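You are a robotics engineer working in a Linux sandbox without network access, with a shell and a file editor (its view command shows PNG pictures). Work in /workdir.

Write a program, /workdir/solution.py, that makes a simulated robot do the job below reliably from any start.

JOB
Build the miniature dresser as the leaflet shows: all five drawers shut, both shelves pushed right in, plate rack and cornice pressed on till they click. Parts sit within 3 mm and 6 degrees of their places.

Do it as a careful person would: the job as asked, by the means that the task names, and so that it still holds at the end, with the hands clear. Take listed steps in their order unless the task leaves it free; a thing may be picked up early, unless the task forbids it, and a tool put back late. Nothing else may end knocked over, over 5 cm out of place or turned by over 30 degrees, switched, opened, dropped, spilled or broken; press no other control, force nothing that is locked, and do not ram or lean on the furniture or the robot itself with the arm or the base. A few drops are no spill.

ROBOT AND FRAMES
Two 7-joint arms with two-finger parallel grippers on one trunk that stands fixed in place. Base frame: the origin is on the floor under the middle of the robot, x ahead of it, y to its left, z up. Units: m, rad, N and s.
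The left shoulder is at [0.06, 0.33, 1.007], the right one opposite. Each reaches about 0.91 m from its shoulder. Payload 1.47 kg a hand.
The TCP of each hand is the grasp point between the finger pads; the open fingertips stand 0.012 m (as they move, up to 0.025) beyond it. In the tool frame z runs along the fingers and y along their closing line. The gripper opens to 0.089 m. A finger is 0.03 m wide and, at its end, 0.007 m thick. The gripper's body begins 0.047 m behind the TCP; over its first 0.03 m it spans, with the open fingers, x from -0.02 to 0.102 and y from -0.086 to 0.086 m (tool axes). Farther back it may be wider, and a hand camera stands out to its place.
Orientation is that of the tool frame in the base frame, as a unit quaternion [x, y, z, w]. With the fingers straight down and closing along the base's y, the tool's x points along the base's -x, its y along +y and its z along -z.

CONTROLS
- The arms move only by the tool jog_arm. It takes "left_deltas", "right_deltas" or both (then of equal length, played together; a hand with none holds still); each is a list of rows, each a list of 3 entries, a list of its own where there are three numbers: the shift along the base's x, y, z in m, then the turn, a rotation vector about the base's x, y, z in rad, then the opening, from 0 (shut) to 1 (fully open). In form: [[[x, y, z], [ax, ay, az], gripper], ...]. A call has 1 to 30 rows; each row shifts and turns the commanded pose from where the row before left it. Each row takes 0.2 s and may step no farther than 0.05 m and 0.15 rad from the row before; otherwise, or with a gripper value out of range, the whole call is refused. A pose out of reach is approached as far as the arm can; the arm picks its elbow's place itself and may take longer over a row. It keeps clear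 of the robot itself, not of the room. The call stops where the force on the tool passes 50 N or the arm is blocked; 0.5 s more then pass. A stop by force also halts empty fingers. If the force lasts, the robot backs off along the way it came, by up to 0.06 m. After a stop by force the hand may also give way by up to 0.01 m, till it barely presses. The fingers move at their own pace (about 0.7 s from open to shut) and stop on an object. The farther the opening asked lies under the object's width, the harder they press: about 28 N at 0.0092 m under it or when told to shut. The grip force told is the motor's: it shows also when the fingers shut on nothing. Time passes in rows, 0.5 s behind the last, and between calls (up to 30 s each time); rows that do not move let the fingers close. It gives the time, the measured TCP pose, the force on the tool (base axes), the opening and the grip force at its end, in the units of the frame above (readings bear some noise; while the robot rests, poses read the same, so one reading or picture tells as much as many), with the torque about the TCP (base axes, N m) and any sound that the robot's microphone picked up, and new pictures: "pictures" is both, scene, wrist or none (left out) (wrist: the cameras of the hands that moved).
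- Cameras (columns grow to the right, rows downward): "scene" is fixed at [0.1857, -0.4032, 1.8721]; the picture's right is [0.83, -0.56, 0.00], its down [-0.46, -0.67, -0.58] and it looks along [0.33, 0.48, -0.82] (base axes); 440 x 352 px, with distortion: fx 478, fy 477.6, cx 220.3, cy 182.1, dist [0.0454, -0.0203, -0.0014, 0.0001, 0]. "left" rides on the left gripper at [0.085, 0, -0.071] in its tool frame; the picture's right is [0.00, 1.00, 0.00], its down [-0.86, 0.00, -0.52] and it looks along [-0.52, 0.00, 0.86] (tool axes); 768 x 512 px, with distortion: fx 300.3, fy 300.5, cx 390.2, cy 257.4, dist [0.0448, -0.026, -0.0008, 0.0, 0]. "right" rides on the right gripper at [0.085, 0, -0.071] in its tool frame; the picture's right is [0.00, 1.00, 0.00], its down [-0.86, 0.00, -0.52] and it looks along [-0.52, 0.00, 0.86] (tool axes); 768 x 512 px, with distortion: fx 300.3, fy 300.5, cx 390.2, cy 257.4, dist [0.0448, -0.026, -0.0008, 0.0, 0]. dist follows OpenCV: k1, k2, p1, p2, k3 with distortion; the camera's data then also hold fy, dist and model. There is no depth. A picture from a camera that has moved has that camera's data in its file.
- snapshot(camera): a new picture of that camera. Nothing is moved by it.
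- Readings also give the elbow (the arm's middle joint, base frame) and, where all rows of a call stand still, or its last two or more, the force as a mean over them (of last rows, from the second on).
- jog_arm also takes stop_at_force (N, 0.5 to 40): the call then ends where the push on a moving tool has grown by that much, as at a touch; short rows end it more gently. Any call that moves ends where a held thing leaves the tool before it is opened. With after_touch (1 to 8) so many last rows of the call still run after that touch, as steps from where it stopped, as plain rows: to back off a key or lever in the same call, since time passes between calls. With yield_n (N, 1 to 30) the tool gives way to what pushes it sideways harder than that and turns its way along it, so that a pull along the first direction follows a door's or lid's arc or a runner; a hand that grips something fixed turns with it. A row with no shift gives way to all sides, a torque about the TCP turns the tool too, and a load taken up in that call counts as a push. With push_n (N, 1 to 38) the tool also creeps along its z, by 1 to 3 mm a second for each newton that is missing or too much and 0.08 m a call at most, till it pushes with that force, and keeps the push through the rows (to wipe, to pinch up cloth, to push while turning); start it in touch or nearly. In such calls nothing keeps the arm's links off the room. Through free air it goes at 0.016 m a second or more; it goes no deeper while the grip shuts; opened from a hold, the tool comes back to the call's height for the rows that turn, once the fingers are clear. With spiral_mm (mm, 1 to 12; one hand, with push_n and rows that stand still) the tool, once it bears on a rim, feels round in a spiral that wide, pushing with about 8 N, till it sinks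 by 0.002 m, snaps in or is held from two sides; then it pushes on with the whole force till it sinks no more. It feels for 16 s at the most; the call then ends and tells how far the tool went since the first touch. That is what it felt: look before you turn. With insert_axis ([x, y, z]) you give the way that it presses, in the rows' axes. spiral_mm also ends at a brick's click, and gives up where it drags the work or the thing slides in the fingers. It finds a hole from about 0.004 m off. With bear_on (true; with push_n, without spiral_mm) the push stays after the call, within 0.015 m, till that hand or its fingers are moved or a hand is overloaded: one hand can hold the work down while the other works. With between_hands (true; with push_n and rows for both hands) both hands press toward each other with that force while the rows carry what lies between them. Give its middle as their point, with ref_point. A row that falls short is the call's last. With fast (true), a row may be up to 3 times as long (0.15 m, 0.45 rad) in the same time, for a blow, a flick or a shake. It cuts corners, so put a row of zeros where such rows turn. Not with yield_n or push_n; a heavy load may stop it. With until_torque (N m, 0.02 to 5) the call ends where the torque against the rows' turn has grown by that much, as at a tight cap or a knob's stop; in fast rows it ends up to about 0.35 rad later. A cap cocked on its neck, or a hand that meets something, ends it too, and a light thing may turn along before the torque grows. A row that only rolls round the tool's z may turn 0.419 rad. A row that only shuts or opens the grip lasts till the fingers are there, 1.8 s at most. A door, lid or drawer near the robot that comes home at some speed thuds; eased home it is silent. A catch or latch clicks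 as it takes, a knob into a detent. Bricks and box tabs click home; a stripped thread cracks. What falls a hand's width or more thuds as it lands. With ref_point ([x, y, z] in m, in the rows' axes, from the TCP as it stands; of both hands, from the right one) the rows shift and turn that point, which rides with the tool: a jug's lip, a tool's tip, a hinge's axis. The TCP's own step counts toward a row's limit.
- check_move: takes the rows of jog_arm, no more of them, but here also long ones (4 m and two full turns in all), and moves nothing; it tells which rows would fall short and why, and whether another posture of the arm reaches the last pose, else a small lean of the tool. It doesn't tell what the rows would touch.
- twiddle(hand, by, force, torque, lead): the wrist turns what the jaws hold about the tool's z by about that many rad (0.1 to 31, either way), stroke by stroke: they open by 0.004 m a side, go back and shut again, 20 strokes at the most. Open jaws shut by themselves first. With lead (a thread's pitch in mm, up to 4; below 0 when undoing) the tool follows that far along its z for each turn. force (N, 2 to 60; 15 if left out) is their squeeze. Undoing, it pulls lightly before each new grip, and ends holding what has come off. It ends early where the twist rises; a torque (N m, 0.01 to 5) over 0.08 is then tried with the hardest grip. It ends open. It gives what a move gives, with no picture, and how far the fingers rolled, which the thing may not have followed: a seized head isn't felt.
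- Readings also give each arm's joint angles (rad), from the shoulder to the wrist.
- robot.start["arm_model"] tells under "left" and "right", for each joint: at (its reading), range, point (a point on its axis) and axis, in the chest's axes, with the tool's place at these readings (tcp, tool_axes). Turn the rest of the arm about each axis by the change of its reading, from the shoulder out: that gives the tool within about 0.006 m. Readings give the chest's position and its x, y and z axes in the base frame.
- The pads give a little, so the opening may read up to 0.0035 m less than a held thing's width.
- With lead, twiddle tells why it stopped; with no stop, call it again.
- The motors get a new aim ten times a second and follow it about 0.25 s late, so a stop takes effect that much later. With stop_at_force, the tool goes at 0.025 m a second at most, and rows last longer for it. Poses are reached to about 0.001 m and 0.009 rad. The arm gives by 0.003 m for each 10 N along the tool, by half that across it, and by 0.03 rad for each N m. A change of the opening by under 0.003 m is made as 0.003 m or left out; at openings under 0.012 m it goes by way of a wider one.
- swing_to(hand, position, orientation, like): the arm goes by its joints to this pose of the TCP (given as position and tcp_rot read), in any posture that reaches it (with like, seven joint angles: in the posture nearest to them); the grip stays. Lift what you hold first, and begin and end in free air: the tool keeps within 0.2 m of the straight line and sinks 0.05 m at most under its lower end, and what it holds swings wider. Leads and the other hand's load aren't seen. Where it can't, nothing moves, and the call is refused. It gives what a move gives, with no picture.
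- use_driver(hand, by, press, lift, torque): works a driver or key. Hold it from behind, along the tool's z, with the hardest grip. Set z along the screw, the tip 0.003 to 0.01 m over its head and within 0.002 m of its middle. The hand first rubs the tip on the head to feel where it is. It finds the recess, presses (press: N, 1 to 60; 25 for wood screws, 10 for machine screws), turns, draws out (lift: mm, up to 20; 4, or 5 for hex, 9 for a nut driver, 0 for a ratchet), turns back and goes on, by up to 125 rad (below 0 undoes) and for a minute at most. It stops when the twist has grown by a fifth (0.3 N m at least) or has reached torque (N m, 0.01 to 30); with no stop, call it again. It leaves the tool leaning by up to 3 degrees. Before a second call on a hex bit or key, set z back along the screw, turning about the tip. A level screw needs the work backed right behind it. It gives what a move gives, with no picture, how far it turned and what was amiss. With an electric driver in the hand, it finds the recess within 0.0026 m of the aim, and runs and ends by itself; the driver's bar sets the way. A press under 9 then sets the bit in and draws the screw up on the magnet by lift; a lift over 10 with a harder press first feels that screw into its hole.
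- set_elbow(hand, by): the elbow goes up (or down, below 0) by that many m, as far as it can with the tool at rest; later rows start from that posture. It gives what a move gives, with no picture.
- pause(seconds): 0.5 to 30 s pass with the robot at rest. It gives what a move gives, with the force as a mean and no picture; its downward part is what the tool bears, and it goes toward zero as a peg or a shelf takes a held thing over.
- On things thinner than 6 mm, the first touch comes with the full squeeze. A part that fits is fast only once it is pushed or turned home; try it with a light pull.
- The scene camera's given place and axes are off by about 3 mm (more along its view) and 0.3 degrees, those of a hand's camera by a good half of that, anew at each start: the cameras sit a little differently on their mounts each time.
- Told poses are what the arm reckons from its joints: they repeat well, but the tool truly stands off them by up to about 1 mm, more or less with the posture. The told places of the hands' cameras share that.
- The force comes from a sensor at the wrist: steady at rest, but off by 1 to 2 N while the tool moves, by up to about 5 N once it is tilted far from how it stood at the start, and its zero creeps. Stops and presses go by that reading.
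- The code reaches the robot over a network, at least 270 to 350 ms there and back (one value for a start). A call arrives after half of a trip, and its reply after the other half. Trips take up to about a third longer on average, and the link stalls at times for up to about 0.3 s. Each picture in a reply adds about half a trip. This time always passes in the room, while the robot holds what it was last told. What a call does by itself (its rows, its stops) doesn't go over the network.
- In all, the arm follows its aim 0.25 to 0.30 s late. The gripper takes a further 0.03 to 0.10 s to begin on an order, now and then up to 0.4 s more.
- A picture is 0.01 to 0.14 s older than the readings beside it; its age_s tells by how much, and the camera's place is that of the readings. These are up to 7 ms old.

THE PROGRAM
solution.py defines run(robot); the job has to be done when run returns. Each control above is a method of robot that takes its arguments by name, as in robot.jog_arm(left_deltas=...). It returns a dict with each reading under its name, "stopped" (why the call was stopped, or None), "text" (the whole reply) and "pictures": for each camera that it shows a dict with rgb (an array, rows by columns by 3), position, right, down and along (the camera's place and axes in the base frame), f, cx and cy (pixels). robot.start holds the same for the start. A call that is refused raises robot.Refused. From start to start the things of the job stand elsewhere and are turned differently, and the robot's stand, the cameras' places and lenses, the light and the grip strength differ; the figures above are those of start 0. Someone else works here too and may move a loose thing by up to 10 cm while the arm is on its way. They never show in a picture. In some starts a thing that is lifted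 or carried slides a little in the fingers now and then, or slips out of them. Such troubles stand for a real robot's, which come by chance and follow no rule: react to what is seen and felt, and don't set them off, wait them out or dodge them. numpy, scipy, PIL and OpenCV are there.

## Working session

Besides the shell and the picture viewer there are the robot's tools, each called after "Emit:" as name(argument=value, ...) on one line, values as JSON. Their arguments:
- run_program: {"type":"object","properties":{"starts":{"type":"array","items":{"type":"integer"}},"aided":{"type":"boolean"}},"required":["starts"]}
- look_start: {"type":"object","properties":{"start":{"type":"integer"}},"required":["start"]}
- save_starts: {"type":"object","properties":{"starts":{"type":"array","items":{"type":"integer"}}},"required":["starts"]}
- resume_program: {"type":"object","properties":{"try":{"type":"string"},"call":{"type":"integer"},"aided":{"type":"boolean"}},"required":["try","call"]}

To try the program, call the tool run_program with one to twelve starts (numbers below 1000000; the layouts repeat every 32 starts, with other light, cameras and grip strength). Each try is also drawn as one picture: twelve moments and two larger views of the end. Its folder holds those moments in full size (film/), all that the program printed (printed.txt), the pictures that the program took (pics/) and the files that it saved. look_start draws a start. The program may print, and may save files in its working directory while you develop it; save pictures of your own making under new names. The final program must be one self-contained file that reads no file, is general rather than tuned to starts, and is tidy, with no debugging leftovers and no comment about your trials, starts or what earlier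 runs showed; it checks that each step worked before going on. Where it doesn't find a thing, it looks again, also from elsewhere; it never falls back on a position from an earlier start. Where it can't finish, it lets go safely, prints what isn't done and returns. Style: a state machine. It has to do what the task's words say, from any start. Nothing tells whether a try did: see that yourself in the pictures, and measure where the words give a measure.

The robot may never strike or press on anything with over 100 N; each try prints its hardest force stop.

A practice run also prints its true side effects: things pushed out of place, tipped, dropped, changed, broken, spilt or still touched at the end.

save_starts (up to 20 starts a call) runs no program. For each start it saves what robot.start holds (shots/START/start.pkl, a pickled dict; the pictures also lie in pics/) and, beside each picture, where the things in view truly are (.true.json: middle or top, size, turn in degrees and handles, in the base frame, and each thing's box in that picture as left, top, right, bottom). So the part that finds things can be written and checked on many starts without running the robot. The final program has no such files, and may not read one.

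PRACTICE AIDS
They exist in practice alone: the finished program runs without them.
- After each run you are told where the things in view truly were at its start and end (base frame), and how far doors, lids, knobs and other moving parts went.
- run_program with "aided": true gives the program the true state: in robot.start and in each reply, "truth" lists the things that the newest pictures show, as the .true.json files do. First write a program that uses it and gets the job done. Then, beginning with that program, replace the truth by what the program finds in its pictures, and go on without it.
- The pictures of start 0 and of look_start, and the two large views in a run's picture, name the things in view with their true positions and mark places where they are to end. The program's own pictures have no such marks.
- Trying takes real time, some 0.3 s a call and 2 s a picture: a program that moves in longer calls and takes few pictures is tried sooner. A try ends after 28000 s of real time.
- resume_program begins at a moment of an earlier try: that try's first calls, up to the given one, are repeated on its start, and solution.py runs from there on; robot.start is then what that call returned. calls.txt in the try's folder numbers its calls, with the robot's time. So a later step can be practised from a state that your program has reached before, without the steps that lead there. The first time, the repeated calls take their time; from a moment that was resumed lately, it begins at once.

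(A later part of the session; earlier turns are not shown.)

```bash
cd /workdir; cat src/80_choose.py
```

```text
# ---------------------------------------------------------------- choosing grips and places

BACK, LIFT = 0.045, 0.04
WIDER = np.array([6, 10, 16]) * MM
# For each kind, how far out of its slot it is lined up, and how far out it may be let go (mm).
STAND_OFF = {WIDE: 50, SMALL: 50, SHELF: 32, RACK: 12, CORNICE: 12}
LET_GO = {WIDE: (12, 17, 21), SMALL: (12, 17, 21), SHELF: (0, 6), RACK: (0,), CORNICE: (0,)}
# The room that the dresser takes, with what the fingers need about it and in front of it.
ZONE = Blocks.of((-82, 82, -112, 42, 0, 60))
# Where the left hand easily gets at the dresser's front and the right hand at its side.
HANDY = upright(0.61, 0.07, TABLE_TOP, -125 * DEG)


def by_cost(options):
    return sorted(options, key=lambda option: option.cost)


def changed(option, **changes):
    return SimpleNamespace(**{**vars(option), **changes})


def cheapest(options, key, count=1):
    """The options in the order of their costs, but only so many of those that have the same key."""
    met = collections.Counter()
    for option in by_cost(options):
        met[key(option)] += 1
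        if met[key(option)] <= count:
            yield option


def hand_room(obstacles, tools, openings):
    """The gap between the obstacles and the hand, for each tool pose at its opening."""
    room, mm = np.zeros(len(tools)), np.rint(openings / MM).astype(int)
    for opening in np.unique(mm):
        centres, radii = hand_balls(opening)
        room[mm == opening] = obstacles.clearance(placed(tools[mm == opening], centres), radii, 0.008)
    return room


def with_room(options, others, own, least=1.6 * MM):
    """The options in which the closed hand clears the other things all the way, and the open hand the part too.

    Each gets the opening that leaves the most room, and costs the more the less room there is.
    """
    if not options:
        return []
    tools, widths = np.array([option.tool for option in options]), np.array([option.width for option in options])
    room = hand_room(others, tools, widths)
    for end in (0, -1):
        kept = np.flatnonzero(room > least)
        carried = np.reshape([options[i].carried[end] for i in kept], (-1, 4, 4))
        room[kept] = np.minimum(room[kept], hand_room(others, carried, widths[kept]))
    kept = np.flatnonzero(room > least)
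    opened = np.array([np.min([hand_room(others + own, tools[kept] @ shift(z=-back), widths[kept] + more)
                               for back in (0, 0.02, BACK)], 0) for more in WIDER])
    return [changed(options[i], opening=widths[i] + more, cost=options[i].cost + 400 * max(0, 0.006 - free))
            for i, more, free in zip(kept, WIDER[opened.argmax(0)], np.minimum(room[kept], opened.max(0))) if free > least]


def pick_at(grip, tool, width, carried, slant, cost, sink=0.0):
    """A pick: the fingers close on such a width at the tool's pose, or lower by sink, and then go through the carried poses."""
    return SimpleNamespace(grip=grip, tool=tool, width=width, carried=carried, slant=slant, cost=cost, sink=sink,
                           tools=[tool @ shift(z=-BACK), tool, *carried])


def grazes(part, table, tilts=(0, 5, 10), sink=7):
    """Picks for a shelf that lies upside down. Its back edge is so low that the fingers close with their tips pressed on the table."""
    if part.kind is not SHELF or part.T[2, 2] > -0.85:
        return
    back, corners = unit(part.T[:3, 1] * (1, 1, 0)), apply(part.T, SHELF.corners)
    for tilt, along, side in itertools.product(np.array(tilts) * DEG, np.arange(-3, 4) * 0.012, (1, -1)):
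        R = axes(-back * np.sin(tilt) - EZ * np.cos(tilt), back * side)
        reach = (corners - corners.mean(0)) @ R[:, 1]
        width = np.ptp(reach)
        tool = pose(corners.mean(0) + R[:, 1] * (reach.min() + reach.max()) / 2 + R[:, 0] * along, R)
        tool = tool @ shift(z=(tool[2, 3] - table - (width / 2 + 5 * MM) * np.sin(tilt)) / np.cos(tilt) - tip(width))
        grip = SimpleNamespace(T=inv(part.T) @ tool, width=width, slant=(1, round(width / MM), tilt, side), cost=20 * abs(along))
        yield pick_at(grip, moved(tool, EZ * 4 * MM), width, [moved(tool, EZ * LIFT)], grip.slant, grip.cost, (4 + sink) * MM)


def scoops(part):
    """Picks for a rack that lies on its face, whose back panel the hand can't take level because of the table.

    The fingers close slantwise over an edge of the panel. As they rise, the rack tips up about its far edge until it lies flat
    between them. The steeper they come, the more they tend to push it away instead.
    """
    if part.kind is not RACK or part.T[2, 1] < 0.9:
        return
    for grip in (grip for grip in RACK.grips if grip.width < 4 * MM and abs(grip.T[2, 2]) > 0.3):
        inward = EZ * np.sign(grip.T[2, 2])
        near, far = (np.array([0, y, 48 + along * inward[2]]) * MM for y, along in ((12.5, -48), (-14, 48)))
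        depth = ((apply(grip.T, [(x, 0, tip(grip.width)) for x in (-0.014, 0.014)]) - near) @ inward).max()
        axis = np.cross(EY, inward)

        def slanted(angle):
            width = (grip.width + depth * np.sin(angle)) / np.cos(angle)
            return turned_about(moved(grip.T, EY * (width - grip.width) / 2), near, axis * angle), width
        for angle, cost in zip(np.array([25, 35, 45, 53]) * DEG, (0.4, 0.7, 1.5, 5)) if 8 * MM < depth < 24 * MM else ():
            tool, width = slanted(angle)
            arc = [part.T @ turned_about(slanted(angle * (1 - share))[0], far, axis * angle * share) for share in (0.33, 0.67, 1)]
            yield pick_at(grip, part.T @ tool, width, [*arc, moved(arc[-1], EZ * LIFT)], (*grip.slant, angle), grip.cost + cost)


def leaning(azimuth, slant, roll):
    """The axes of a tool that points down, leaning toward an azimuth, rolled from closing level (degrees)."""
    return (turn(EZ * azimuth * DEG) @ turn(EY * (180 - slant) * DEG) @ turn(EZ * roll * DEG))[:3, :3]


def fingertips(spot, R, way, width):
    """The tool pose, with these axes, in which the fingertips meet a face at a spot as they move along a way."""
    corners = box(-0.014, 0.014, -width / 2 - 0.006, width / 2 + 0.006, tip(width), tip(width)) @ R.T
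    return pose(spot - corners[corners @ way > (corners @ way).max() - 0.5 * MM].mean(0), R)


def meetings(part, first, second, bench):
    """Poses of a part in which the left hand and the right one, at these grips, come from their own sides."""
    a, b = -first[:3, 2], -second[:3, 2]
    own = pose(R=axes(a + b + 1e-3 * first[:3, 0], a - b).T) @ pose(-part.shape.centre)
    spots = itertools.product(bench[0, 3] + np.array([0.1, 0.16]), (-0.15, -0.05, 0.05, 0.15, 0.25), TABLE_TOP + np.array([0.13, 0.19, 0.26]))
    turns = [turn(EZ * yaw * DEG) @ turn(EX * roll * DEG) @ turn(-EY * pitch * DEG)
             for yaw in (-35, 0, 35) for roll in (-35, 0, 35) for pitch in range(0, 360, 30)]
    return np.array([pose(spot) @ T @ own for spot in spots for T in turns])


class Chooser(Observer):
    """Chooses where things go, and by which hand and grip.

    An aim holds the poses through which a part goes to where it is let go. A pick and a drop are a grip with the
    tool's poses for taking the part and for following an aim.
    """

    def __init__(self, robot):
        super().__init__(robot)
        self.keep_clear, self.crowded, self.bad_sites = Blocks(), None, []

    def escapes(self, part):
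        """A few of the shortest level shifts that bring a part out from under the leaflet without its meeting anything else."""
        leaflet, (centres, radii) = LEAFLET.blocks.at(self.leaflet.T), part.kind.balls
        others = self.fixtures + self.blocks_of([part])

        def room(obstacles, shifts):
            return obstacles.clearance(apply(part.T, centres) + np.array(shifts)[:, None], radii).min()

        def frees(by):
            return room(leaflet, by + np.outer(np.arange(1, 7) * 0.02, EZ)) > 5 * MM and room(others, np.linspace(0, by, 8) + EZ * 2 * MM) > least
        least = min(3 * MM, room(others, [EZ * 2 * MM]) - 0.5 * MM)
        if frees(np.zeros(3)):
            return []
        found = (next(filter(frees, np.outer(np.arange(1, 11) * 0.01, level(azimuth * DEG))), None) for azimuth in range(0, 360, 30))
        return sorted((by for by in found if by is not None), key=lambda by: np.linalg.norm(by) + by[0] / 2)[:3]

    def picks(self, part, skip=()):
        options = [pick_at(grip, tool, grip.width, [moved(tool, EZ * LIFT)], grip.slant, grip.cost + 0.5 * (1 + tool[2, 2]))
                   for grip in part.kind.grips for tool in [part.T @ grip.T] if tool[2, 2] < 0.1]
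        options += [*scoops(part), *grazes(part, self.bench.T[2, 3])]
        options = [pick_at(o.grip, o.tool, o.width, [moved(T, by + EZ * MM) for T in (o.tool, *o.carried)], o.slant, o.cost, o.sink)
                   for by in self.escapes(part) for o in options] or options
        options = with_room(options, self.room + self.blocks_of([part, *skip]), part.kind.blocks.at(part.T))
        return [changed(option, cost=option.cost + 1.5 * part.failed_grips.count(option.slant)) for option in options]

    def drops(self, part, aims, grips, least=1.6 * MM):
        found, others = [], self.room + self.blocks_of([part])
        for number, aim in enumerate(aims):
            options = []
            for grip in grips:
                tools = [T @ grip.T for T in aim.poses]
                if tools[-1][2, 2] < 0.2 and aim.dislike(grip.T) < np.inf:
                    options.append(SimpleNamespace(grip=grip, aim=aim, tool=tools[-1], width=grip.width, carried=tools[:-1],
                                                   slant=(grip.slant, number), cost=aim.cost + aim.dislike(grip.T),
                                                   tools=[*tools, tools[-1] @ shift(z=-BACK)]))
            found += with_room(options, others, part.kind.blocks.at(aim.poses[-1]), least)
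        return list(cheapest(found, lambda drop: id(drop.grip)))

    def reachable(self, hand, options, skip):
        """The options that an arm can follow, with its strain added to their costs. Of many options, one of each slant is tried."""
        planner, key = self.planner(hand, skip=skip), id if len(options) < 200 else lambda option: option.slant
        strain = {key(option): planner.postures(option.tools)[2].min(initial=np.inf) for option in cheapest(options, key)}
        return [changed(option, hand=hand, cost=option.cost + strain[key(option)]) for option in options if strain[key(option)] < np.inf]

    def with_way(self, option, part):
        """The option with the arm's way through it, or None."""
        way = self.planner(option.hand, skip=[part]).best(option.tools)
        return way and changed(option, way=way, cost=option.cost + 0.3 * way.cost)

    def holds(self, part, skip=()):
        """The picks that are within reach; for a part that is held, the one that it is held by."""
        if part.hand:
            grip = SimpleNamespace(T=inv(part.T), width=part.pinched, slant=None, cost=0.0)
            return [SimpleNamespace(grip=grip, hand=self.holder(part), slant=None, cost=0.0, opening=part.pinched + WIDER[1])]
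        picks = self.picks(part, skip)
        return [pick for hand in self.hands for pick in self.reachable(hand, picks, [part, *skip])]

    def direct(self, part, holds, aims):
        """The best move of a part to one of the aims by one hand, or None."""
        moves = []
        for hand in self.hands:
            own = {id(hold.grip): hold for hold in cheapest((hold for hold in holds if hold.hand is hand), lambda hold: id(hold.grip))}
            drops = self.drops(part, aims, [hold.grip for hold in own.values()], (0.4 if part.hand else 1.6) * MM)
            awkward = 1.5 * (hand is self.rig.right and part.kind in DRAWERS and aims[0].slot is not None)
            moves += [SimpleNamespace(pick=own[id(drop.grip)], drop=drop, meeting=None, cost=own[id(drop.grip)].cost + drop.cost + awkward)
                      for drop in self.reachable(hand, drops, [part])]
        tried = (self.worked_out(part, move) for move in cheapest(moves, lambda move: (move.pick.hand, move.pick.slant)))
        return min(itertools.islice(filter(None, tried), 5), key=lambda move: move.cost, default=None)

    def worked_out(self, part, move):
        """The move with the arms' ways, or None."""
        pick, drop = move.pick if part.hand else self.with_way(move.pick, part), self.with_way(move.drop, part)
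        return pick and drop and changed(move, pick=pick, drop=drop, cost=move.cost + pick.cost - move.pick.cost + drop.cost - move.drop.cost)

    def relayed(self, part, holds, aims):
        """The best move of a part to one of the aims in which one hand gives it to the other, or None."""
        def place(option):
            return (option.slant, *np.rint(option.grip.T[:3, 3] / 0.015))

        drops, moves = self.drops(part, aims, part.kind.grips), []
        for giver in self.hands:
            gives = list(cheapest((hold for hold in holds if hold.hand is giver), place))
            takes = list(cheapest(self.reachable(self.rig.other(giver), drops, [part]), place)) if gives else []
            if takes:
                moves += self.pairs(part, gives, takes)
        for move in itertools.islice(cheapest(moves, lambda move: (move.pick.slant, move.drop.grip.slant)), 20):
            move = self.worked_out(part, move)
            meeting = move and self.meeting(part, move)
            if meeting:
                return changed(move, meeting=meeting)
        return None

    def pairs(self, part, gives, takes):
        """Moves made of a pick and a drop whose hands fit on the part together."""
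        A, B = (np.array([option.grip.T for option in side]) for side in (gives, takes))
        tips, bodies = (np.linalg.norm(placed(A, [EZ * z]) - placed(B, [EZ * z])[:, 0], axis=2) for z in (0.01, -0.12))
        cost = np.add.outer([give.cost for give in gives], [take.cost + take.grip.cost for take in takes]) + 20 * np.maximum(0, 0.2 - bodies)
        cost[(tips < 0.25 * part.shape.half.max() + 0.015) | (bodies < 0.13)] = np.inf
        moves = []
        for i in np.argsort(cost.min(1))[:60]:
            give = gives[i]
            giver = sum((hand_shape(width).at(A[i] @ shift(z=-back), 1 * MM) for width, back in (
                (give.grip.width, 0), (give.grip.width + WIDER[1], 0), (give.grip.width + WIDER[1], BACK))), Blocks())
            options = [SimpleNamespace(drop=takes[j], pick=give, tool=B[j], width=takes[j].grip.width, carried=[B[j]], cost=cost[i, j])
                       for j in np.argsort(cost[i])[:200 if len(gives) < 5 else 25] if cost[i, j] < np.inf]
            moves += with_room(options, giver, part.kind.blocks)
        return moves

    def meeting(self, part, move):
        """The ways of the giving and the taking arm to where they meet, or None."""
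        (giver, give), (taker, take) = sides = [(option.hand, option.grip) for option in (move.pick, move.drop)]
        poses = meetings(part, *(grip.T for _, grip in sorted(sides, key=lambda side: side[0].name)), self.bench.T)
        cost = 8 * (poses[:, 2, 3] - TABLE_TOP) + 0.5 * (1 - poses[:, 2, 2])
        for hand, grip in sides:
            tools = poses @ grip.T
            arm = tools[:, :3, 3] - 0.27 * tools[:, :3, 2] - hand.arm.shoulder
            length = np.linalg.norm(arm, axis=1)
            cost += ((length - 0.5) / 0.12) ** 2 + 1 - (arm * tools[:, :3, 2]).sum(1) / length + 3 * np.maximum(0, tools[:, 2, 2])
        poses, obstacles, found = poses[np.argsort(cost)[:400]], self.room + self.blocks_of([part]), []
        for (centres, radii), T in ((part.kind.balls, np.eye(4)), *((hand_balls(round(grip.width / MM) + 10), grip.T @ shift(z=-back))
                                                                  for _, grip in sides for back in (0, BACK))):
            poses = poses[obstacles.clearance(placed(poses @ T, centres), radii, 0.03) > 0.022]
        for T in poses[:60]:
            first = self.planner(giver, skip=[part], mate=Blocks()).best([T @ give.T, T @ give.T @ shift(z=-BACK)])
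            mate = first and giver.blocks(first.first) + giver.blocks(first.last)
            second = first and self.planner(taker, skip=[part], mate=mate).best([T @ take.T @ shift(z=-BACK), T @ take.T], move.drop.way.first)
            if second:
                found.append(SimpleNamespace(giving=first, taking=second, cost=first.cost + second.cost + 8 * T[2, 3]))
            if len(found) == 8:
                break
        return min(found, key=lambda meeting: meeting.cost, default=None)

    def slot_aims(self, slot):
        """What is pressed on is best held from above at its middle. What slides in has to have the camera in front of it."""
        def dislike(grip):
            if slot.pressed:
                return 1 + grip[2, 2] + 20 * abs(grip[0, 3])
            return 3 * max(0, 0.4 - grip[1, 2]) if apply(grip, MOUNT[:3, 3])[1] < -0.015 else np.inf

        start = STAND_OFF[slot.kind] * MM
        hover = moved(slot.out(start + 0.02), EZ * (0.0 if slot.kind is SHELF else 0.02))
        return [SimpleNamespace(poses=[self.dresser.T @ T for T in (hover, slot.out(start), slot.out(left * MM))],
                                slot=slot, left=left * MM, cost=left / 12, dislike=dislike) for left in LET_GO[slot.kind]]

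    def table_aim(self, T, cost=0.0):
        return SimpleNamespace(poses=[moved(T, EZ * LIFT), T], slot=None, cost=cost, dislike=lambda grip: 0.0)

    def spot_aims(self, part, site, rests=None):
        """Aims at free places on the table. The first ones leave the part turned most nearly as it is needed."""
        rests = rests or part.kind.rests[1 if part.kind is RACK else 0:]
        grid = list(itertools.product(np.arange(0.08, 0.28, 0.035), np.arange(-0.55, -0.07, 0.035)))
        points = part.shape.centre + part.shape.half * np.array(list(itertools.product((-1, 0, 1), repeat=3)))
        taken = self.fixtures + self.blocks_of([part]) + self.keep_clear + (Blocks() if part is self.dresser else ZONE.at(site))
        aims = []
        for rest, yaw in itertools.product(rests, np.arange(-90, 270, 45) * DEG):
            poses = np.array([self.bench.T @ upright(x, y, 0, yaw) @ rest for x, y in grid])
            spots = placed(poses, points)
            room = np.where(self.over_table(spots, 0.025).all(1), taken.clearance(spots, np.zeros(len(points)), 0.07), 0)
            cost = (40 * (0.07 - room) + 4 * np.linalg.norm(poses[:, :2, 3] - HANDY[:2, 3], axis=1) + 0.5 * gap(poses[0], site)[1]
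                    + 3 * (1 - rest[2, 2]) + 2 * rest[2, 1])
            for T in part.old_places:
                cost += 6 * (np.linalg.norm(poses[:, :3, 3] - T[:3, 3], axis=1) < 0.04) * (gap(poses[0], T)[1] < 25 * DEG)
            aims += [self.table_aim(poses[i], cost[i]) for i in np.argsort(cost)[:2] if room[i] > 0.018]
        return by_cost(aims)

    def dump(self, part):
        """The way to bring a held part down to a free place with the tool upright, however the part then lies; or None."""
        hand, hanging = self.holder(part), pose(R=leaning(0, 0, 0)) @ part.T
        rest = moved(hanging, EZ * (2 * MM - min(apply(hanging, part.kind.corners)[:, 2].min(), -tip(0) - 2 * MM)))
        others, planner = self.fixtures + self.blocks_of([part]), self.planner(hand)
        paths = (np.array(aim.poses) @ inv(part.T) for aim in self.spot_aims(part, HANDY, [rest]))
        free = (tools for tools in paths if hand_room(others, tools, np.full(2, part.pinched + WIDER[1])).min() > 5 * MM)
        return next(filter(None, map(planner.best, free)), None)

    def blockers(self, zone):
        """The loose parts that lie in a zone."""
        return [part for part in self.others(self.dresser) if not part.hand
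                and zone.distance(apply(part.T, part.kind.balls[0])).min(initial=1) < 4 * MM]

    def clear_way_to(self, part):
        """Marks the room that a hand needs to take a part, so that its neighbours get moved out of it."""
        holds = by_cost(self.holds(part, self.others(part)))[:300]
        part.tries += 1
        if not holds or part.tries > 2:
            self.keep_clear = Blocks()
            self.lose(part)
            raise Trouble(f"no hand can take the {part.kind.name}")
        crowding = hand_room(self.blocks_of([part]), np.array([pick.tool for pick in holds]), np.array([pick.opening for pick in holds]))
        pick = holds[np.argmin([pick.cost for pick in holds] - 100 * crowding)]
        self.keep_clear, self.crowded = sum((hand_shape(pick.opening).at(T, 0.008) for T in pick.tools), Blocks()), part

    def stands(self):
        return not self.dresser.hand and self.dresser.T[2, 2] > 0.998 and abs(self.dresser.T[2, 3] - self.bench.T[2, 3]) < 4 * MM

    def site(self):
        """The best pose for the dresser; its own one if that is good enough."""
        dresser, standing = self.dresser, self.stands()
        poses = [upright(x, y, self.bench.T[2, 3], yaw) for x in np.arange(0.56, 0.7, 0.015) for y in np.arange(0.0, 0.3, 0.02)
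                 for yaw in np.arange(-145, -104, 10) * DEG]
        poses = np.array(poses + [dresser.T] * bool(standing))
        away = inv(HANDY) @ poses
        cost = (np.hypot(away[:, 0, 3], away[:, 1, 3]) / 0.045) ** 2 + (np.arctan2(away[:, 1, 0], away[:, 0, 0]) / (12 * DEG)) ** 2
        cost[-1] -= standing * (2 + 3 * len(self.fitted))
        inside = np.array(list(itertools.product(np.linspace(-0.075, 0.075, 7), np.linspace(-0.105, 0.035, 7), [0.012])))
        spots = placed(poses, inside)
        cost += 100 * (self.fixtures.clearance(spots, np.zeros(len(inside))) < 0.004)
        cost += 100 * (self.keep_clear.clearance(placed(poses, dresser.kind.balls[0][::4]), dresser.kind.balls[1][::4]) < 0.008)
        cost += 100 * ~self.over_table(placed(poses, [(-0.045, -0.075, 0), (0.045, -0.075, 0)]), 0).all(1)
        for T in self.bad_sites:
            cost += 30 * (np.linalg.norm(poses[:, :3, 3] - T[:3, 3], axis=1) < 0.03)
        for part in self.others(dresser):
            if not part.hand:
                room = part.kind.bulk.at(part.T).clearance(spots, np.zeros(len(inside)), 0.1)
                cost += (10 if part.kind is RACK else 3) * ((room < 0.012) + np.maximum(0, 1 - room / (0.1 if part.kind is RACK else 0.04)) / 2)
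        return poses[cost.argmin()]

    def misfit(self, part, slot):
        """How far out of a slot a part is, how far aside from its way, and by what angle it is turned."""
        T = inv(self.dresser.T) @ self.where(part)
        off = apply(T, slot.nose) - apply(slot.seat, slot.nose)
        left = -off @ slot.way
        return left.max(), np.linalg.norm(off + np.outer(left, slot.way), axis=1).max(), gap(T, slot.seat)[1]

    def best_touch(self, hands, options, way, run_up, mate=None):
        """The best way to bring the fingertips along a way to a spot, or None.

        An option is a cost, the spot, the tool's axes and its opening, all in the dresser's frame.
        """
        frame, found = self.dresser.T, []
        offsets = [EZ * up - way * back for up, back in ((0.01, run_up + 0.025), (0, run_up + 0.008), (0, 0))]
        touches = [SimpleNamespace(tools=[frame @ moved(T, by) for by in offsets], frame=frame, opening=width, cost=cost, slant=R.tobytes())
                   for cost, spot, R, width in options for T in [fingertips(spot, R, way, width)]]
        tools, openings = np.array([touch.tools for touch in touches]), np.array([touch.opening for touch in touches])
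        for hand in hands:
            planner = self.planner(hand, mate=mate)
            room = np.min([hand_room(planner.obstacles, tools[:, i], openings) + allowed for i, allowed in enumerate((0, 0, 0.004))], 0)
            free = (changed(touch, cost=touch.cost + 150 * max(0, 0.008 - gap)) for touch, gap in zip(touches, room) if gap > 1 * MM)
            ways = ((touch, planner.best(touch.tools)) for touch in cheapest(free, lambda touch: touch.slant, 2))
            found += itertools.islice((changed(touch, hand=hand, way=way, cost=touch.cost + 0.5 * way.cost) for touch, way in ways if way), 10)
        return min(found, key=lambda touch: touch.cost, default=None)

    def push(self, slot, hands):
        """The best way to push a drawer or a shelf home with the fingertips, or None."""
        top, out = slot.kind.shape.high[2], self.fitted[slot]
        options = [(abs(slant - 45) / 10, apply(slot.seat, (0, 0, min(0.6 * top, top - 7 * MM))), leaning(90, slant, roll), 0.014)
                   for slant in (30, 45, 60, 75) for roll in (0, 180)]
        self.fit(slot, None)
        push = self.best_touch(hands, options, slot.way, max(0, out))
        self.fit(slot, out)
        return push

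    def on_top(self, hands, middle=0.0, mate=None, gripping=True):
        """The best way to grip the top of the rack or the cornice from front and back, or to set the fingertips on it; or None."""
        top = max(self.fitted, key=lambda slot: slot.seat[2, 3] + slot.kind.shape.high[2])
        bounds, depth = top.kind.shape, 0.012 * gripping
        width = 2 * bounds.half[1] if gripping else None
        spot = apply(top.out(self.fitted[top]), (0, bounds.centre[1] * gripping, bounds.high[2] - depth))
        options = [(slant / 40 + 30 * abs(x - middle), spot + EX * x, leaning(azimuth, slant, roll), width + WIDER[2] if width else 0.018)
                   for azimuth in (0, 180) for slant in (0, 15, 30, 45) for roll in (0, 180)
                   for x in ((-0.04, -0.02, 0, 0.02, 0.04) if gripping else (0,))]
        touch = self.best_touch(hands, options, -EZ, depth, mate)
        return touch and changed(touch, width=width)

    def taken_by(self, option):
        """The room that an arm takes along a drop or a push."""
        hand, way = option.hand, option.way
        return sum((hand_shape(option.opening).at(T) for T in option.tools), hand.blocks(way.first) + hand.blocks(way.last))

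    def brace(self, slot, work):
        """The best way for one hand to hold the dresser while the other does a drop or a push at a slot; or None.

        On the bare base the shut fingers bear. Once the rack is on, they grip the top.
        """
        hands, middle, mate = [self.rig.other(work.hand)], slot.seat[0, 3], self.taken_by(work).at(np.eye(4), 3 * MM)
        if any(other.pressed for other in self.fitted):
            return self.on_top(hands, middle, mate)
        options = [(slant / 40 + 20 * abs(x - middle), np.array([x, 0.004, BASE.shape.high[2]]), leaning(azimuth, slant, roll), 0.0)
                   for azimuth in range(-30, 211, 30) for slant in (20, 35, 50, 62) for roll in (0, 90, 180, 270)
                   for x in (-0.04, -0.02, 0, 0.02, 0.04)]
        brace = self.best_touch(hands, options, -EZ, 0, mate)
        return brace and changed(brace, width=None)
```

```bash
cd /workdir; cat src/85_handle.py src/90_run.py
```

```text
# ---------------------------------------------------------------- handling parts

GUARD, BEAR, PRESS, FIRM_PRESS = 14, 9, 26, 35
# How far the arm gives for each newton, and how much of that it gives outward when it presses down.
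GIVE, OUTWARD = 0.55 * MM, 0.3
# How far aside of its way a part is led in at each attempt. A drawer also goes in a little high, to clear the rail under it.
ATTEMPTS, OVER_RAIL = np.array([0, 0, 0.8, -0.8]) * MM, 1.1 * MM


class Handler(Chooser):
    """Carries out the chosen moves, and checks each by sight and by feel.

    A step that finds things lying otherwise than believed does nothing more and returns False, to be chosen anew.
    """

    def __init__(self, robot):
        super().__init__(robot)
        self.ways_out, self.bearing, self.clicked = {}, {}, set()

    def enter(self, hand, T, way_out):
        """Moves gently into a tight place, and notes the way out of it and the opening for that."""
        self.ways_out[hand] = way_out, hand.asked
        self.jog(hand, [T], 0.005, stop_at_force=GUARD)

    def relax(self, hand):
        """Takes the strain off an arm that presses on something."""
        for _ in range(2):
            if not near(hand.aim, hand.T, 1.5, 1):
                self.jog(hand, [hand.T], 0.006)

    def leave(self, hand):
        self.bearing.pop(hand, None)
        if hand in self.ways_out:
            self.relax(hand)
            way_out, opening = self.ways_out.pop(hand)
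            if opening > hand.asked and not self.load(hand):
                self.rig.grip(hand, opening)
            self.jog(hand, way_out, 0.008)

    def close(self, hand, least, most, name):
        """Closes the fingers, which must then hold something of such a width."""
        self.rig.grip(hand, 0)
        if not max(least - 3 * MM, least / 2) < hand.width < most + 3 * MM:
            raise Trouble(f"the {hand.name} hand didn't get hold of the {name}")

    def let_go(self, hand, part, opening):
        self.relax(hand)
        part.T, part.hand, part.tries = self.where(part), None, 0
        self.ways_out[hand] = [hand.T @ shift(z=-BACK)], opening
        self.leave(hand)

    def bear(self, hand, force):
        """Presses down step by step, keeping the tool over its spot, until it reads this force or something clicks."""
        spot, clicks = hand.T[:3, 3], self.rig.clicks
        down = OUTWARD * unit((hand.arm.shoulder - spot) * (1, 1, 0)) - EZ
        for _ in range(8):
            missing, aside = force - hand.force[2], (spot - hand.T[:3, 3]) * (1, 1, 0)
            if (missing < 2 and np.linalg.norm(aside) < 1.2 * MM) or spot[2] - hand.T[2, 3] > 0.014 or self.rig.clicks > clicks:
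                break
            self.jog(hand, [moved(hand.aim, aside + down * GIVE * min(missing, 11))], 0.003)

    def keep_down(self):
        """Has a hand that holds the dresser bear on it; any stop of the other hand takes its push off."""
        for hand, force in self.bearing.items():
            self.bear(hand, force)

    def refresh(self, part, view):
        """Fits a lying part and its neighbours to a view. Tells whether the part is nearly as it was believed."""
        believed = part.T
        self.notice(view, [part])
        if not self.track(part, view):
            self.ghosts.append((part.plain, part.T))
            self.lose(part)
            raise Trouble(f"the {part.kind.name} isn't where it was")
        self.weigh_facing(part, [view])
        self.settle(part)
        for other in self.others(part):
            close = not other.hand and other.kind.bulk.at(other.T).distance(apply(part.T, part.shape.corners())).min() < 0.05
            if close and view.shows(apply(other.T, other.shape.corners()), [part]).mean() > 0.6 and self.track(other, view):
                self.settle(other)
        return near(believed, part.T, 6, 6)

    def inspect(self, part, view):
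        """Fits a held part to a view. Tells whether it is nearly as it was believed."""
        believed = part.T
        self.notice(view)
        if not self.track(part, view):
            raise Trouble(f"the {part.kind.name} doesn't show in the {part.hand} hand")
        self.weigh_facing(part, [view])
        return near(believed, part.T, 4, 5)

    def study(self, part):
        """Takes a close, low look at a lying part, from one end or the other."""
        side = heading(part.T[:, 1] + part.T[:, 2]) / DEG + (30, 150, -60)[part.looks % 3]
        part.looks += 1
        distance = 0.14 + part.shape.half.max()
        view = self.look(apply(part.T, part.shape.corners()), sights(side, 30, distance) + sights(side + 180, 30, distance), [part])
        if view:
            self.refresh(part, view)

    def take(self, part, pick):
        """Grips a lying part and lifts it."""
        hand, believed = pick.hand, part.T
        self.begin(hand, pick.way, pick.opening)
        if not self.refresh(part, self.snap(hand)):
            return False
        if part.facing < DECIDED and part.looks < 3:
            self.study(part)
            return False
        approach, tool, *carried = (part.T @ inv(believed) @ T for T in pick.tools)
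        others = self.room + self.blocks_of([part])
        part.failed_grips.append(pick.slant)
        if hand_room(others, np.array([tool, tool, blend(approach, tool, 0.5)]), np.array([pick.width, pick.opening, pick.opening])).min() < 0.3 * MM:
            return False
        self.jog(hand, [approach, blend(approach, tool, 0.4)], 0.01)
        self.enter(hand, moved(tool, -EZ * pick.sink), [approach])
        self.close(hand, pick.grip.width, pick.width, part.kind.name)
        part.old_places.append(part.T)
        part.T, part.hand, part.pinched, part.tries = inv(pick.grip.T), hand.name, pick.grip.width, 0
        self.ways_out[hand] = carried[-1:], pick.opening
        self.jog(hand, carried, 0.006)
        del self.ways_out[hand]
        self.rig.grip(hand, 0)
        self.check(hand)
        self.inspect(part, self.snap(hand))
        part.failed_grips.pop()
        return True

    def hand_over(self, part, move):
        giver, taker, meeting = move.pick.hand, move.drop.hand, move.meeting
        self.travel(giver, meeting.giving)
        believed = part.T
        if not self.inspect(part, self.snap(giver)):
            return False
        self.begin(taker, meeting.taking, move.opening)
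        self.check(giver)
        self.inspect(part, self.snap(taker))
        if not near(believed, part.T, 7, 7):
            return False
        tool = self.where(part) @ move.drop.grip.T
        self.jog(taker, [tool @ shift(z=-BACK), tool @ shift(z=-0.6 * BACK)], 0.01)
        self.enter(taker, tool, [tool @ shift(z=-BACK)])
        self.close(taker, move.width, move.width, part.kind.name)
        del self.ways_out[taker]
        self.ways_out[giver] = [giver.T @ shift(z=-BACK)], part.pinched + WIDER[1]
        part.T, part.hand, part.pinched = inv(move.drop.grip.T), taker.name, move.width
        self.leave(giver)
        self.check(taker)
        self.inspect(part, self.snap(taker))
        return True

    def set_down(self, part, drop):
        hand, (hover, T) = drop.hand, drop.aim.poses
        self.travel(hand, drop.way)
        if not self.inspect(part, self.snap(hand)) or self.gone:
            return False
        self.jog(hand, [hover @ inv(part.T), moved(T, EZ * 0.012) @ inv(part.T)], 0.01)
        self.enter(hand, moved(T, -EZ * 0.7 * MM) @ inv(part.T), [hover @ inv(part.T)])
        self.let_go(hand, part, drop.opening)
        self.refresh(part, self.snap(hand))
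        return True

    def put_down(self, part):
        """Lets go of a held part just over the table, however it then lies."""
        hand, way = self.holder(part), self.dump(part)
        if way:
            with contextlib.suppress(Blocked):
                self.travel(hand, way)
        lowest = min(apply(self.where(part), part.kind.corners)[:, 2].min(), hand.T[2, 3] - tip(0) - 2 * MM)
        self.touch(hand, moved(hand.T, EZ * (self.bench.T[2, 3] + 1 * MM - lowest)), 6, 0.005)
        self.let_go(hand, part, part.pinched + WIDER[1])
        self.lose(part)

    def slot_sights(self, slot, sides=(-40, 40), slope=25):
        ahead = heading(self.dresser.T[:, 1]) / DEG
        return [sight for side in sides for sight in sights(ahead + side, slope, 0.16 + slot.kind.shape.half[0], 20)]

    def watch(self, hand, part, drop):
        """Brings a hand to where it sees a part go into its slot. Tells whether it did."""
        slot = drop.aim.slot
        points = np.vstack([apply(self.dresser.T @ slot.out(out), slot.nose) for out in (STAND_OFF[slot.kind] * MM, slot.free + 2 * MM)])
        return bool(self.arrive(lambda: self.vantage(hand, points, self.slot_sights(slot), [part], self.taken_by(drop),
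                                                     hand_shape(drop.width).at(drop.tools[1]))))

    def spot_dresser(self, view):
        if not self.dresser or not self.track(self.dresser, view, may_tilt=False):
            if self.dresser:
                self.lose(self.dresser)
            raise Trouble("the dresser isn't where it was")

    def close_in(self, touch):
        """Brings the fingertips to just before a spot on the dresser. Gives the tool's pose at that spot."""
        self.spot_dresser(self.snap(touch.hand))
        if not near(touch.frame, self.dresser.T, 9, 5):
            self.settle(self.dresser)
            raise Trouble("the dresser has moved")
        hover, start, end = (self.dresser.T @ inv(touch.frame) @ T for T in touch.tools)
        self.enter(touch.hand, start, [start, hover])
        return end

    def lay_on(self, touch):
        """Brings a hand onto the dresser's top, and grips that if the touch has a width."""
        self.jog(touch.hand, [self.close_in(touch)], 0.004, stop_at_force=GUARD)
        if touch.width:
            self.close(touch.hand, touch.width, touch.width, "dresser")

    def hold_down(self, slot, work):
        """Has the other hand hold the dresser, so that it neither slides nor tips. Tells whether it does."""
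        brace = self.arrive(lambda: self.brace(slot, work))
        if brace:
            self.lay_on(brace)
            self.bearing[brace.hand] = brace.hand.force[2] + (BEAR / 2 if brace.width else BEAR)
            self.keep_down()
        return bool(brace)

    def measure(self, part, watcher=None):
        """Fits a held part and the dresser together in new pictures.

        A part that is pressed on hides the dresser from its own hand's camera, and a shelf is half hidden from the watcher's.
        So the watcher's view is tied to the other by the one that both show well.
        """
        hand, dresser = self.holder(part), self.dresser
        views = [self.snap(hand)]
        self.check(hand)
        self.inspect(part, views[0])
        view = watcher and self.snap(watcher)
        if view and part.kind in (RACK, CORNICE) and self.tie(view, part):
            self.spot_dresser(view)
            views.append(view)
        else:
            self.spot_dresser(views[0])
            if view and self.tie(view, dresser) and self.track(part, view):
                views.append(view)
        self.weigh_facing(part, views[1:])
        refine([part, dresser], views, [self.leeway(part, 1.5, 1.5), self.leeway(dresser, 1, 1)], self.parts, wobble=0.6 * MM)

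    def tool_for(self, part, slot, out, aside=0.0):
        """The tool's pose that puts a held part so far out of its slot, and so far over or behind its way."""
        return self.dresser.T @ moved(slot.out(out), np.cross(EX, slot.way) * aside) @ inv(part.T)

    def line_up(self, part, slot, watcher):
        for _ in range(5):
            T = self.tool_for(part, slot, STAND_OFF[slot.kind] * MM)
            if not near(T, self.holder(part).T, 60, 12):
                break
            self.jog(self.holder(part), [T], 0.006)
            self.measure(part, watcher)
            _, aside, angle = self.misfit(part, slot)
            if aside < 1.5 * MM and angle < 1.2 * DEG:
                return
        raise Trouble(f"the {slot.name} can't be lined up")

    def lead_in(self, part, drop, watcher, aside):
        """Leads a part that is lined up into its slot. Tells whether it went in; if not, it is drawn back."""
        hand, slot = drop.hand, drop.aim.slot
        self.ways_out[hand] = [self.tool_for(part, slot, STAND_OFF[slot.kind] * MM)], drop.opening
        self.jog(hand, [self.tool_for(part, slot, slot.free + 3 * MM, aside)], 0.003)
        self.touch(hand, self.tool_for(part, slot, slot.free - 5 * MM, aside), 10 if self.bearing else 6)
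        self.keep_down()
        self.measure(part, watcher)
        out, off, angle = self.misfit(part, slot)
        went_in = out < slot.free - 2.5 * MM and off < 3 * MM and angle < 5 * DEG
        if went_in and not slot.pressed:
            if self.touch(hand, moved(hand.aim, self.dresser.T[:3, :3] @ slot.way * (out - drop.aim.left)), GUARD, 0.003):
                self.keep_down()
                self.measure(part, watcher)
                went_in = self.misfit(part, slot)[0] < drop.aim.left + 7 * MM
        if not went_in:
            self.leave(hand)
        return went_in

    def mount(self, part, drop):
        """Brings a held part into its slot and lets it go, while the other hand holds the dresser or watches."""
        hand, slot, helper = drop.hand, drop.aim.slot, self.rig.other(drop.hand)
        self.travel(hand, drop.way)
        drop.way = self.planner(hand, skip=[part]).best(drop.tools, hand.q) or drop.way
        watcher = helper if slot.pressed and self.watch(helper, part, drop) else None
        self.measure(part, watcher)
        if self.gone or not near(self.tool_for(part, slot, STAND_OFF[slot.kind] * MM), drop.tools[1], 8, 5):
            return False
        if not slot.pressed and self.hold_down(slot, drop):
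            watcher = helper if slot.kind is SHELF else None
        elif not slot.pressed and self.watch(helper, part, drop):
            watcher = helper
        clicks = self.rig.clicks
        for aside in ATTEMPTS + OVER_RAIL * (part.kind in DRAWERS):
            self.line_up(part, slot, watcher)
            try:
                if self.lead_in(part, drop, watcher, aside):
                    break
            except Trouble:
                if part not in self.parts:
                    self.fit(slot, slot.free / 2)
                raise
        else:
            part.facing = 0
            raise Trouble(f"the {slot.name} doesn't go in")
        if slot.pressed:
            self.press(hand, slot, PRESS, clicks)
        self.parts.remove(part)
        self.fit(slot, drop.aim.left)
        self.let_go(hand, part, drop.opening)
        self.leave(helper)
        self.settle(self.dresser)
        return True

    def press(self, hand, slot, force, clicks):
        """Presses a part on until there have been more than so many clicks, with this force at most."""
        if self.rig.clicks == clicks:
            self.bear(hand, hand.force[2] + force)
        if self.rig.clicks > clicks:
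            self.clicked.add(slot)

    def press_again(self, slot):
        """Presses with the fingertips on top, where they can't slide down as a grip may."""
        touch = self.arrive(lambda: self.on_top(self.hands, gripping=False))
        if not touch:
            raise Trouble(f"the {slot.name} can't be reached for a press")
        clicks = self.rig.clicks
        self.lay_on(touch)
        self.press(touch.hand, slot, FIRM_PRESS, clicks)
        self.leave(touch.hand)

    def push_home(self, slot, braced):
        push = self.arrive(lambda: self.push(slot, self.hands))
        if not push:
            raise Trouble(f"the {slot.name} can't be reached for a push")
        if braced:
            self.hold_down(slot, push)
        self.touch(push.hand, moved(self.close_in(push), self.dresser.T[:3, :3] @ slot.way * (2 + 2 * braced) * MM), GUARD, 0.003)
        self.fit(slot, 0.0)
        self.leave(push.hand)
        self.leave(self.rig.other(push.hand))

    def gauge(self, slot, view):
        """How far out of its slot a view shows a part, or None if it doesn't show there."""
        rest = Part(assembled({other: out for other, out in self.fitted.items() if other is not slot}), self.dresser.T)
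        others, outs = [rest, *self.others(self.dresser)], np.arange(-1 * MM, slot.free, 1.5 * MM)
        trials = [Part(slot.kind, rest.T @ slot.out(out)) for out in outs]
        part = trials[np.argmax([support(trial, [view], others, 1.5) for trial in trials] - np.abs(outs - self.fitted[slot]))]
        play = spread(np.where(slot.way != 0, 2, 0.3), (0.5, 1, 0.3) if slot.pressed else (0.5, 0.3, 1))
        refine([part, rest], [view], [play, self.leeway(self.dresser, 1, 1)], others)
        votes = colour_votes(part, view, others)
        if rating(part, [view], others) < SEEN or votes.sum() < 0:
            return None
        return ((apply(slot.seat, slot.nose) - apply(inv(rest.T) @ part.T, slot.nose)) @ slot.way).max()

    def view_slot(self, slot, sides):
        """A picture of a slot; of the cornice a level one, as it hides its seam from above."""
        ways = self.slot_sights(slot, sides, 0 if slot.kind is CORNICE else 25)
        view = self.look(apply(self.dresser.T @ slot.seat, slot.kind.shape.corners()), ways, [self.dresser])
        if not view:
            raise Trouble(f"the {slot.name} can't be looked at")
        self.notice(view, [self.dresser])
        self.spot_dresser(view)
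        return view


# ---------------------------------------------------------------- the state machine

State = enum.Enum("State", "ORIENT SURVEY PLAN FETCH DELIVER SEAT CHECK REVIEW RECOVER GIVE_UP DONE")
# How far out of its slot a part may show: at a first look, at most, and once it has clicked.
HOME, NEARLY_HOME, LATCHED = 1.3 * MM, 2.2 * MM, 3.5 * MM


class Builder(Handler):
    """Each state is a method that does one step and gives the next state. Any trouble leads to RECOVER."""

    def __init__(self, robot):
        super().__init__(robot)
        self.part = self.slot = None
        self.searches, self.setbacks, self.reviewed = 0, 0, False
        self.steps, self.pushes = collections.Counter(), collections.Counter()

    def run(self):
        state = State.ORIENT
        while state is not State.DONE:
            self.steps[self.slot] += 1
            if self.steps[self.slot] > 90:
                state = State.GIVE_UP
            try:
                following = getattr(self, "on_" + state.name.lower())()
                self.setbacks *= state in (State.PLAN, State.RECOVER)
                state = following
            except Trouble as trouble:
                print(f"{state.name}: {trouble}")
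                state = State.DONE if state is State.GIVE_UP else State.RECOVER

    def on_orient(self):
        """Finds the table; if the first pictures don't show it, from a little aside."""
        if self.find_table(self.rig.robot.start["pictures"]):
            return State.SURVEY
        for step in (0.04, -0.08, 0.04):
            for hand in self.hands:
                self.jog(hand, [moved(hand.T, (0.02, step, 0))])
            pictures = {}
            for camera in ("scene", "left", "right"):
                self.rig.call("snapshot", camera=camera)
                pictures.update(self.rig.reply["pictures"])
            if self.find_table(pictures):
                return State.SURVEY
        return State.GIVE_UP

    def on_survey(self):
        """Looks for the missing parts: first where they were last, then all over the table."""
        if self.gone:
            self.searches = min(self.searches, 2)
            self.look_around(self.gone.pop())
        else:
            self.searches += 1
            self.survey((0, 35, -35)[(self.searches - 1) % 3])
        return State.PLAN

    def on_plan(self):
        """Turns to the leaflet's next slot, once everything is found and nothing is in hand."""
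        self.slot = slot = next((slot for slot in SLOTS if slot not in self.done), None)
        self.part = next((part for part in self.parts if part.hand), None)
        if not any(self.missing(kind) for kind in KIT):
            self.searches, self.gone = 0, []
        elif self.gone or self.searches < 3:
            return State.SURVEY
        if not self.dresser:
            return State.GIVE_UP
        if slot is None:
            return State.REVIEW
        if self.part:
            return State.DELIVER
        if slot in self.fitted:
            return State.CHECK if self.stands() else State.FETCH
        return State.FETCH if any(part.kind is slot.kind for part in self.parts) else State.GIVE_UP

    def aims_for(self, part, site):
        """The aims that would finish with a part for now, or none if it only has to be put aside."""
        if part is self.dresser:
            return [] if self.blockers(ZONE.at(site)) else [self.table_aim(site)]
        ready = np.array_equal(site, self.dresser.T) and not set(self.blockers(ZONE.at(site))) - {part}
        wanted = part.kind is self.slot.kind and self.slot not in self.fitted
        return self.slot_aims(self.slot) if ready and wanted and part.tries < 11 else []

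    def move_for(self, part, site):
        """The best move of a part: to its aim, if need be by way of the other hand, else to a free place."""
        holds, aims = self.holds(part), self.aims_for(part, site)
        if not holds:
            return None
        move = aims and self.direct(part, holds, aims)
        if aims and not move and (part.kind not in DRAWERS or len(part.old_places) > 2):
            move = self.relayed(part, holds, aims)
        if move:
            return move
        if aims and part is not self.dresser and not self.reachable_slot(part, aims):
            self.bad_sites.append(self.dresser.T)
        spots = self.spot_aims(part, site)
        moves = itertools.chain((self.direct(part, holds, [aim]) for aim in spots[:40]), (self.relayed(part, holds, [aim]) for aim in spots[:6]))
        return next(filter(None, moves), None)

    def reachable_slot(self, part, aims):
        drops = self.drops(part, aims, part.kind.grips)
        return any(self.reachable(hand, drops, [part]) for hand in self.hands)

    def on_fetch(self):
        """Takes up what is in the way, or the dresser if it has to move, or the part for the slot."""
        site = self.site()
        wanted = [part for part in self.parts if part.kind is self.slot.kind]
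        wanted.sort(key=lambda part: gap(part.T, site)[0] + 0.1 * len(part.failed_grips) - part.T[2, 2])
        crowd = [part for part in self.blockers(self.keep_clear) if part is not self.crowded]
        parts = crowd or self.blockers(ZONE.at(site)) or (wanted if np.array_equal(site, self.dresser.T) else [self.dresser])
        for self.part in parts:
            move = self.move_for(self.part, site)
            if move:
                if not self.take(self.part, move.pick):
                    return State.PLAN
                if self.part is self.crowded:
                    self.keep_clear, self.crowded = Blocks(), None
                return State.DELIVER
        self.clear_way_to(parts[0])
        return State.PLAN

    def on_deliver(self):
        """Takes the held part one step on: to the other hand, onto the table or into its slot.

        After many tries it is set down to be taken afresh, and in the end put down just anyhow.
        """
        part = self.part
        part.tries += 1
        self.check(self.holder(part))
        move = part.tries < 20 and self.move_for(part, self.site())
        if not move:
            self.put_down(part)
        elif move.meeting:
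            self.hand_over(part, move)
        elif not move.drop.aim.slot:
            self.set_down(part, move.drop)
        elif self.mount(part, move.drop):
            return State.SEAT if part.kind in DRAWERS else State.CHECK
        return State.PLAN

    def on_seat(self):
        slot = self.slot
        self.pushes[slot] += 1
        if self.pushes[slot] > 7:
            return State.GIVE_UP
        if slot.pressed:
            self.press_again(slot)
        else:
            self.push_home(slot, slot.kind is SHELF or self.pushes[slot] > 2)
        return State.CHECK

    def on_check(self):
        """A part counts as in place when it shows right home. One that is to click must have done so, or withstood firm presses."""
        slot = self.slot
        for sides in ((-40, 40), (0,)):
            view = self.view_slot(slot, sides)
            out = self.gauge(slot, view)
            if out is not None:
                break
        if slot in self.clicked and (out is None or out < LATCHED or self.pushes[slot] > 1):
            out = 0.0
        self.fit(slot, out)
        if out is None:
            self.gone.append((self.dresser.T @ slot.out(slot.free))[:3, 3])
            raise Trouble(f"the {slot.name} isn't in its place")
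        silent = slot.pressed and slot not in self.clicked and self.pushes[slot] < 2
        if silent or out > (NEARLY_HOME if self.reviewed or self.pushes[slot] > 1 else HOME):
            return State.SEAT
        for other in [other for other in self.fitted if other not in self.done]:
            if other is slot or (self.reviewed and not other.pressed and (self.gauge(other, view) or 1) < HOME):
                self.fit(other, 0.0)
                self.done.add(other)
        for memory in (self.ghosts, *(hand.shunned for hand in self.hands)):
            memory.clear()
        return State.PLAN

    def on_review(self):
        """Has every slot checked once more, and then clears the hands."""
        if not self.reviewed:
            self.reviewed = True
            self.done.clear()
            return State.PLAN
        for hand in self.hands:
            self.park(hand)
        print("The dresser is built.")
        return State.DONE

    def on_recover(self):
        """Backs the hands out of tight places; after several troubles in a row, well away."""
        self.setbacks += 1
        for part in self.parts:
            part.tries += 2 * bool(part.hand)
        for hand in reversed(list(self.ways_out)):
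            self.leave(hand)
        for hand in self.parking if self.setbacks > 2 else ():
            if hand.T[2, 3] < TABLE_TOP + 0.25:
                self.jog(hand, [moved(hand.T, EZ * 0.03)], 0.008)
            with contextlib.suppress(Blocked):
                self.park(hand)
        return State.PLAN if self.bench else State.GIVE_UP

    def on_give_up(self):
        print("Not done:", ", ".join(slot.name for slot in SLOTS if slot not in self.done) or "clearing the hands")
        for hand in reversed(list(self.ways_out)):
            with contextlib.suppress(Trouble):
                self.leave(hand)
        for hand in self.parking:
            with contextlib.suppress(Trouble):
                if self.load(hand):
                    self.put_down(self.load(hand))
                self.park(hand)
        return State.DONE


def run(robot):
    Builder(robot).run()
```

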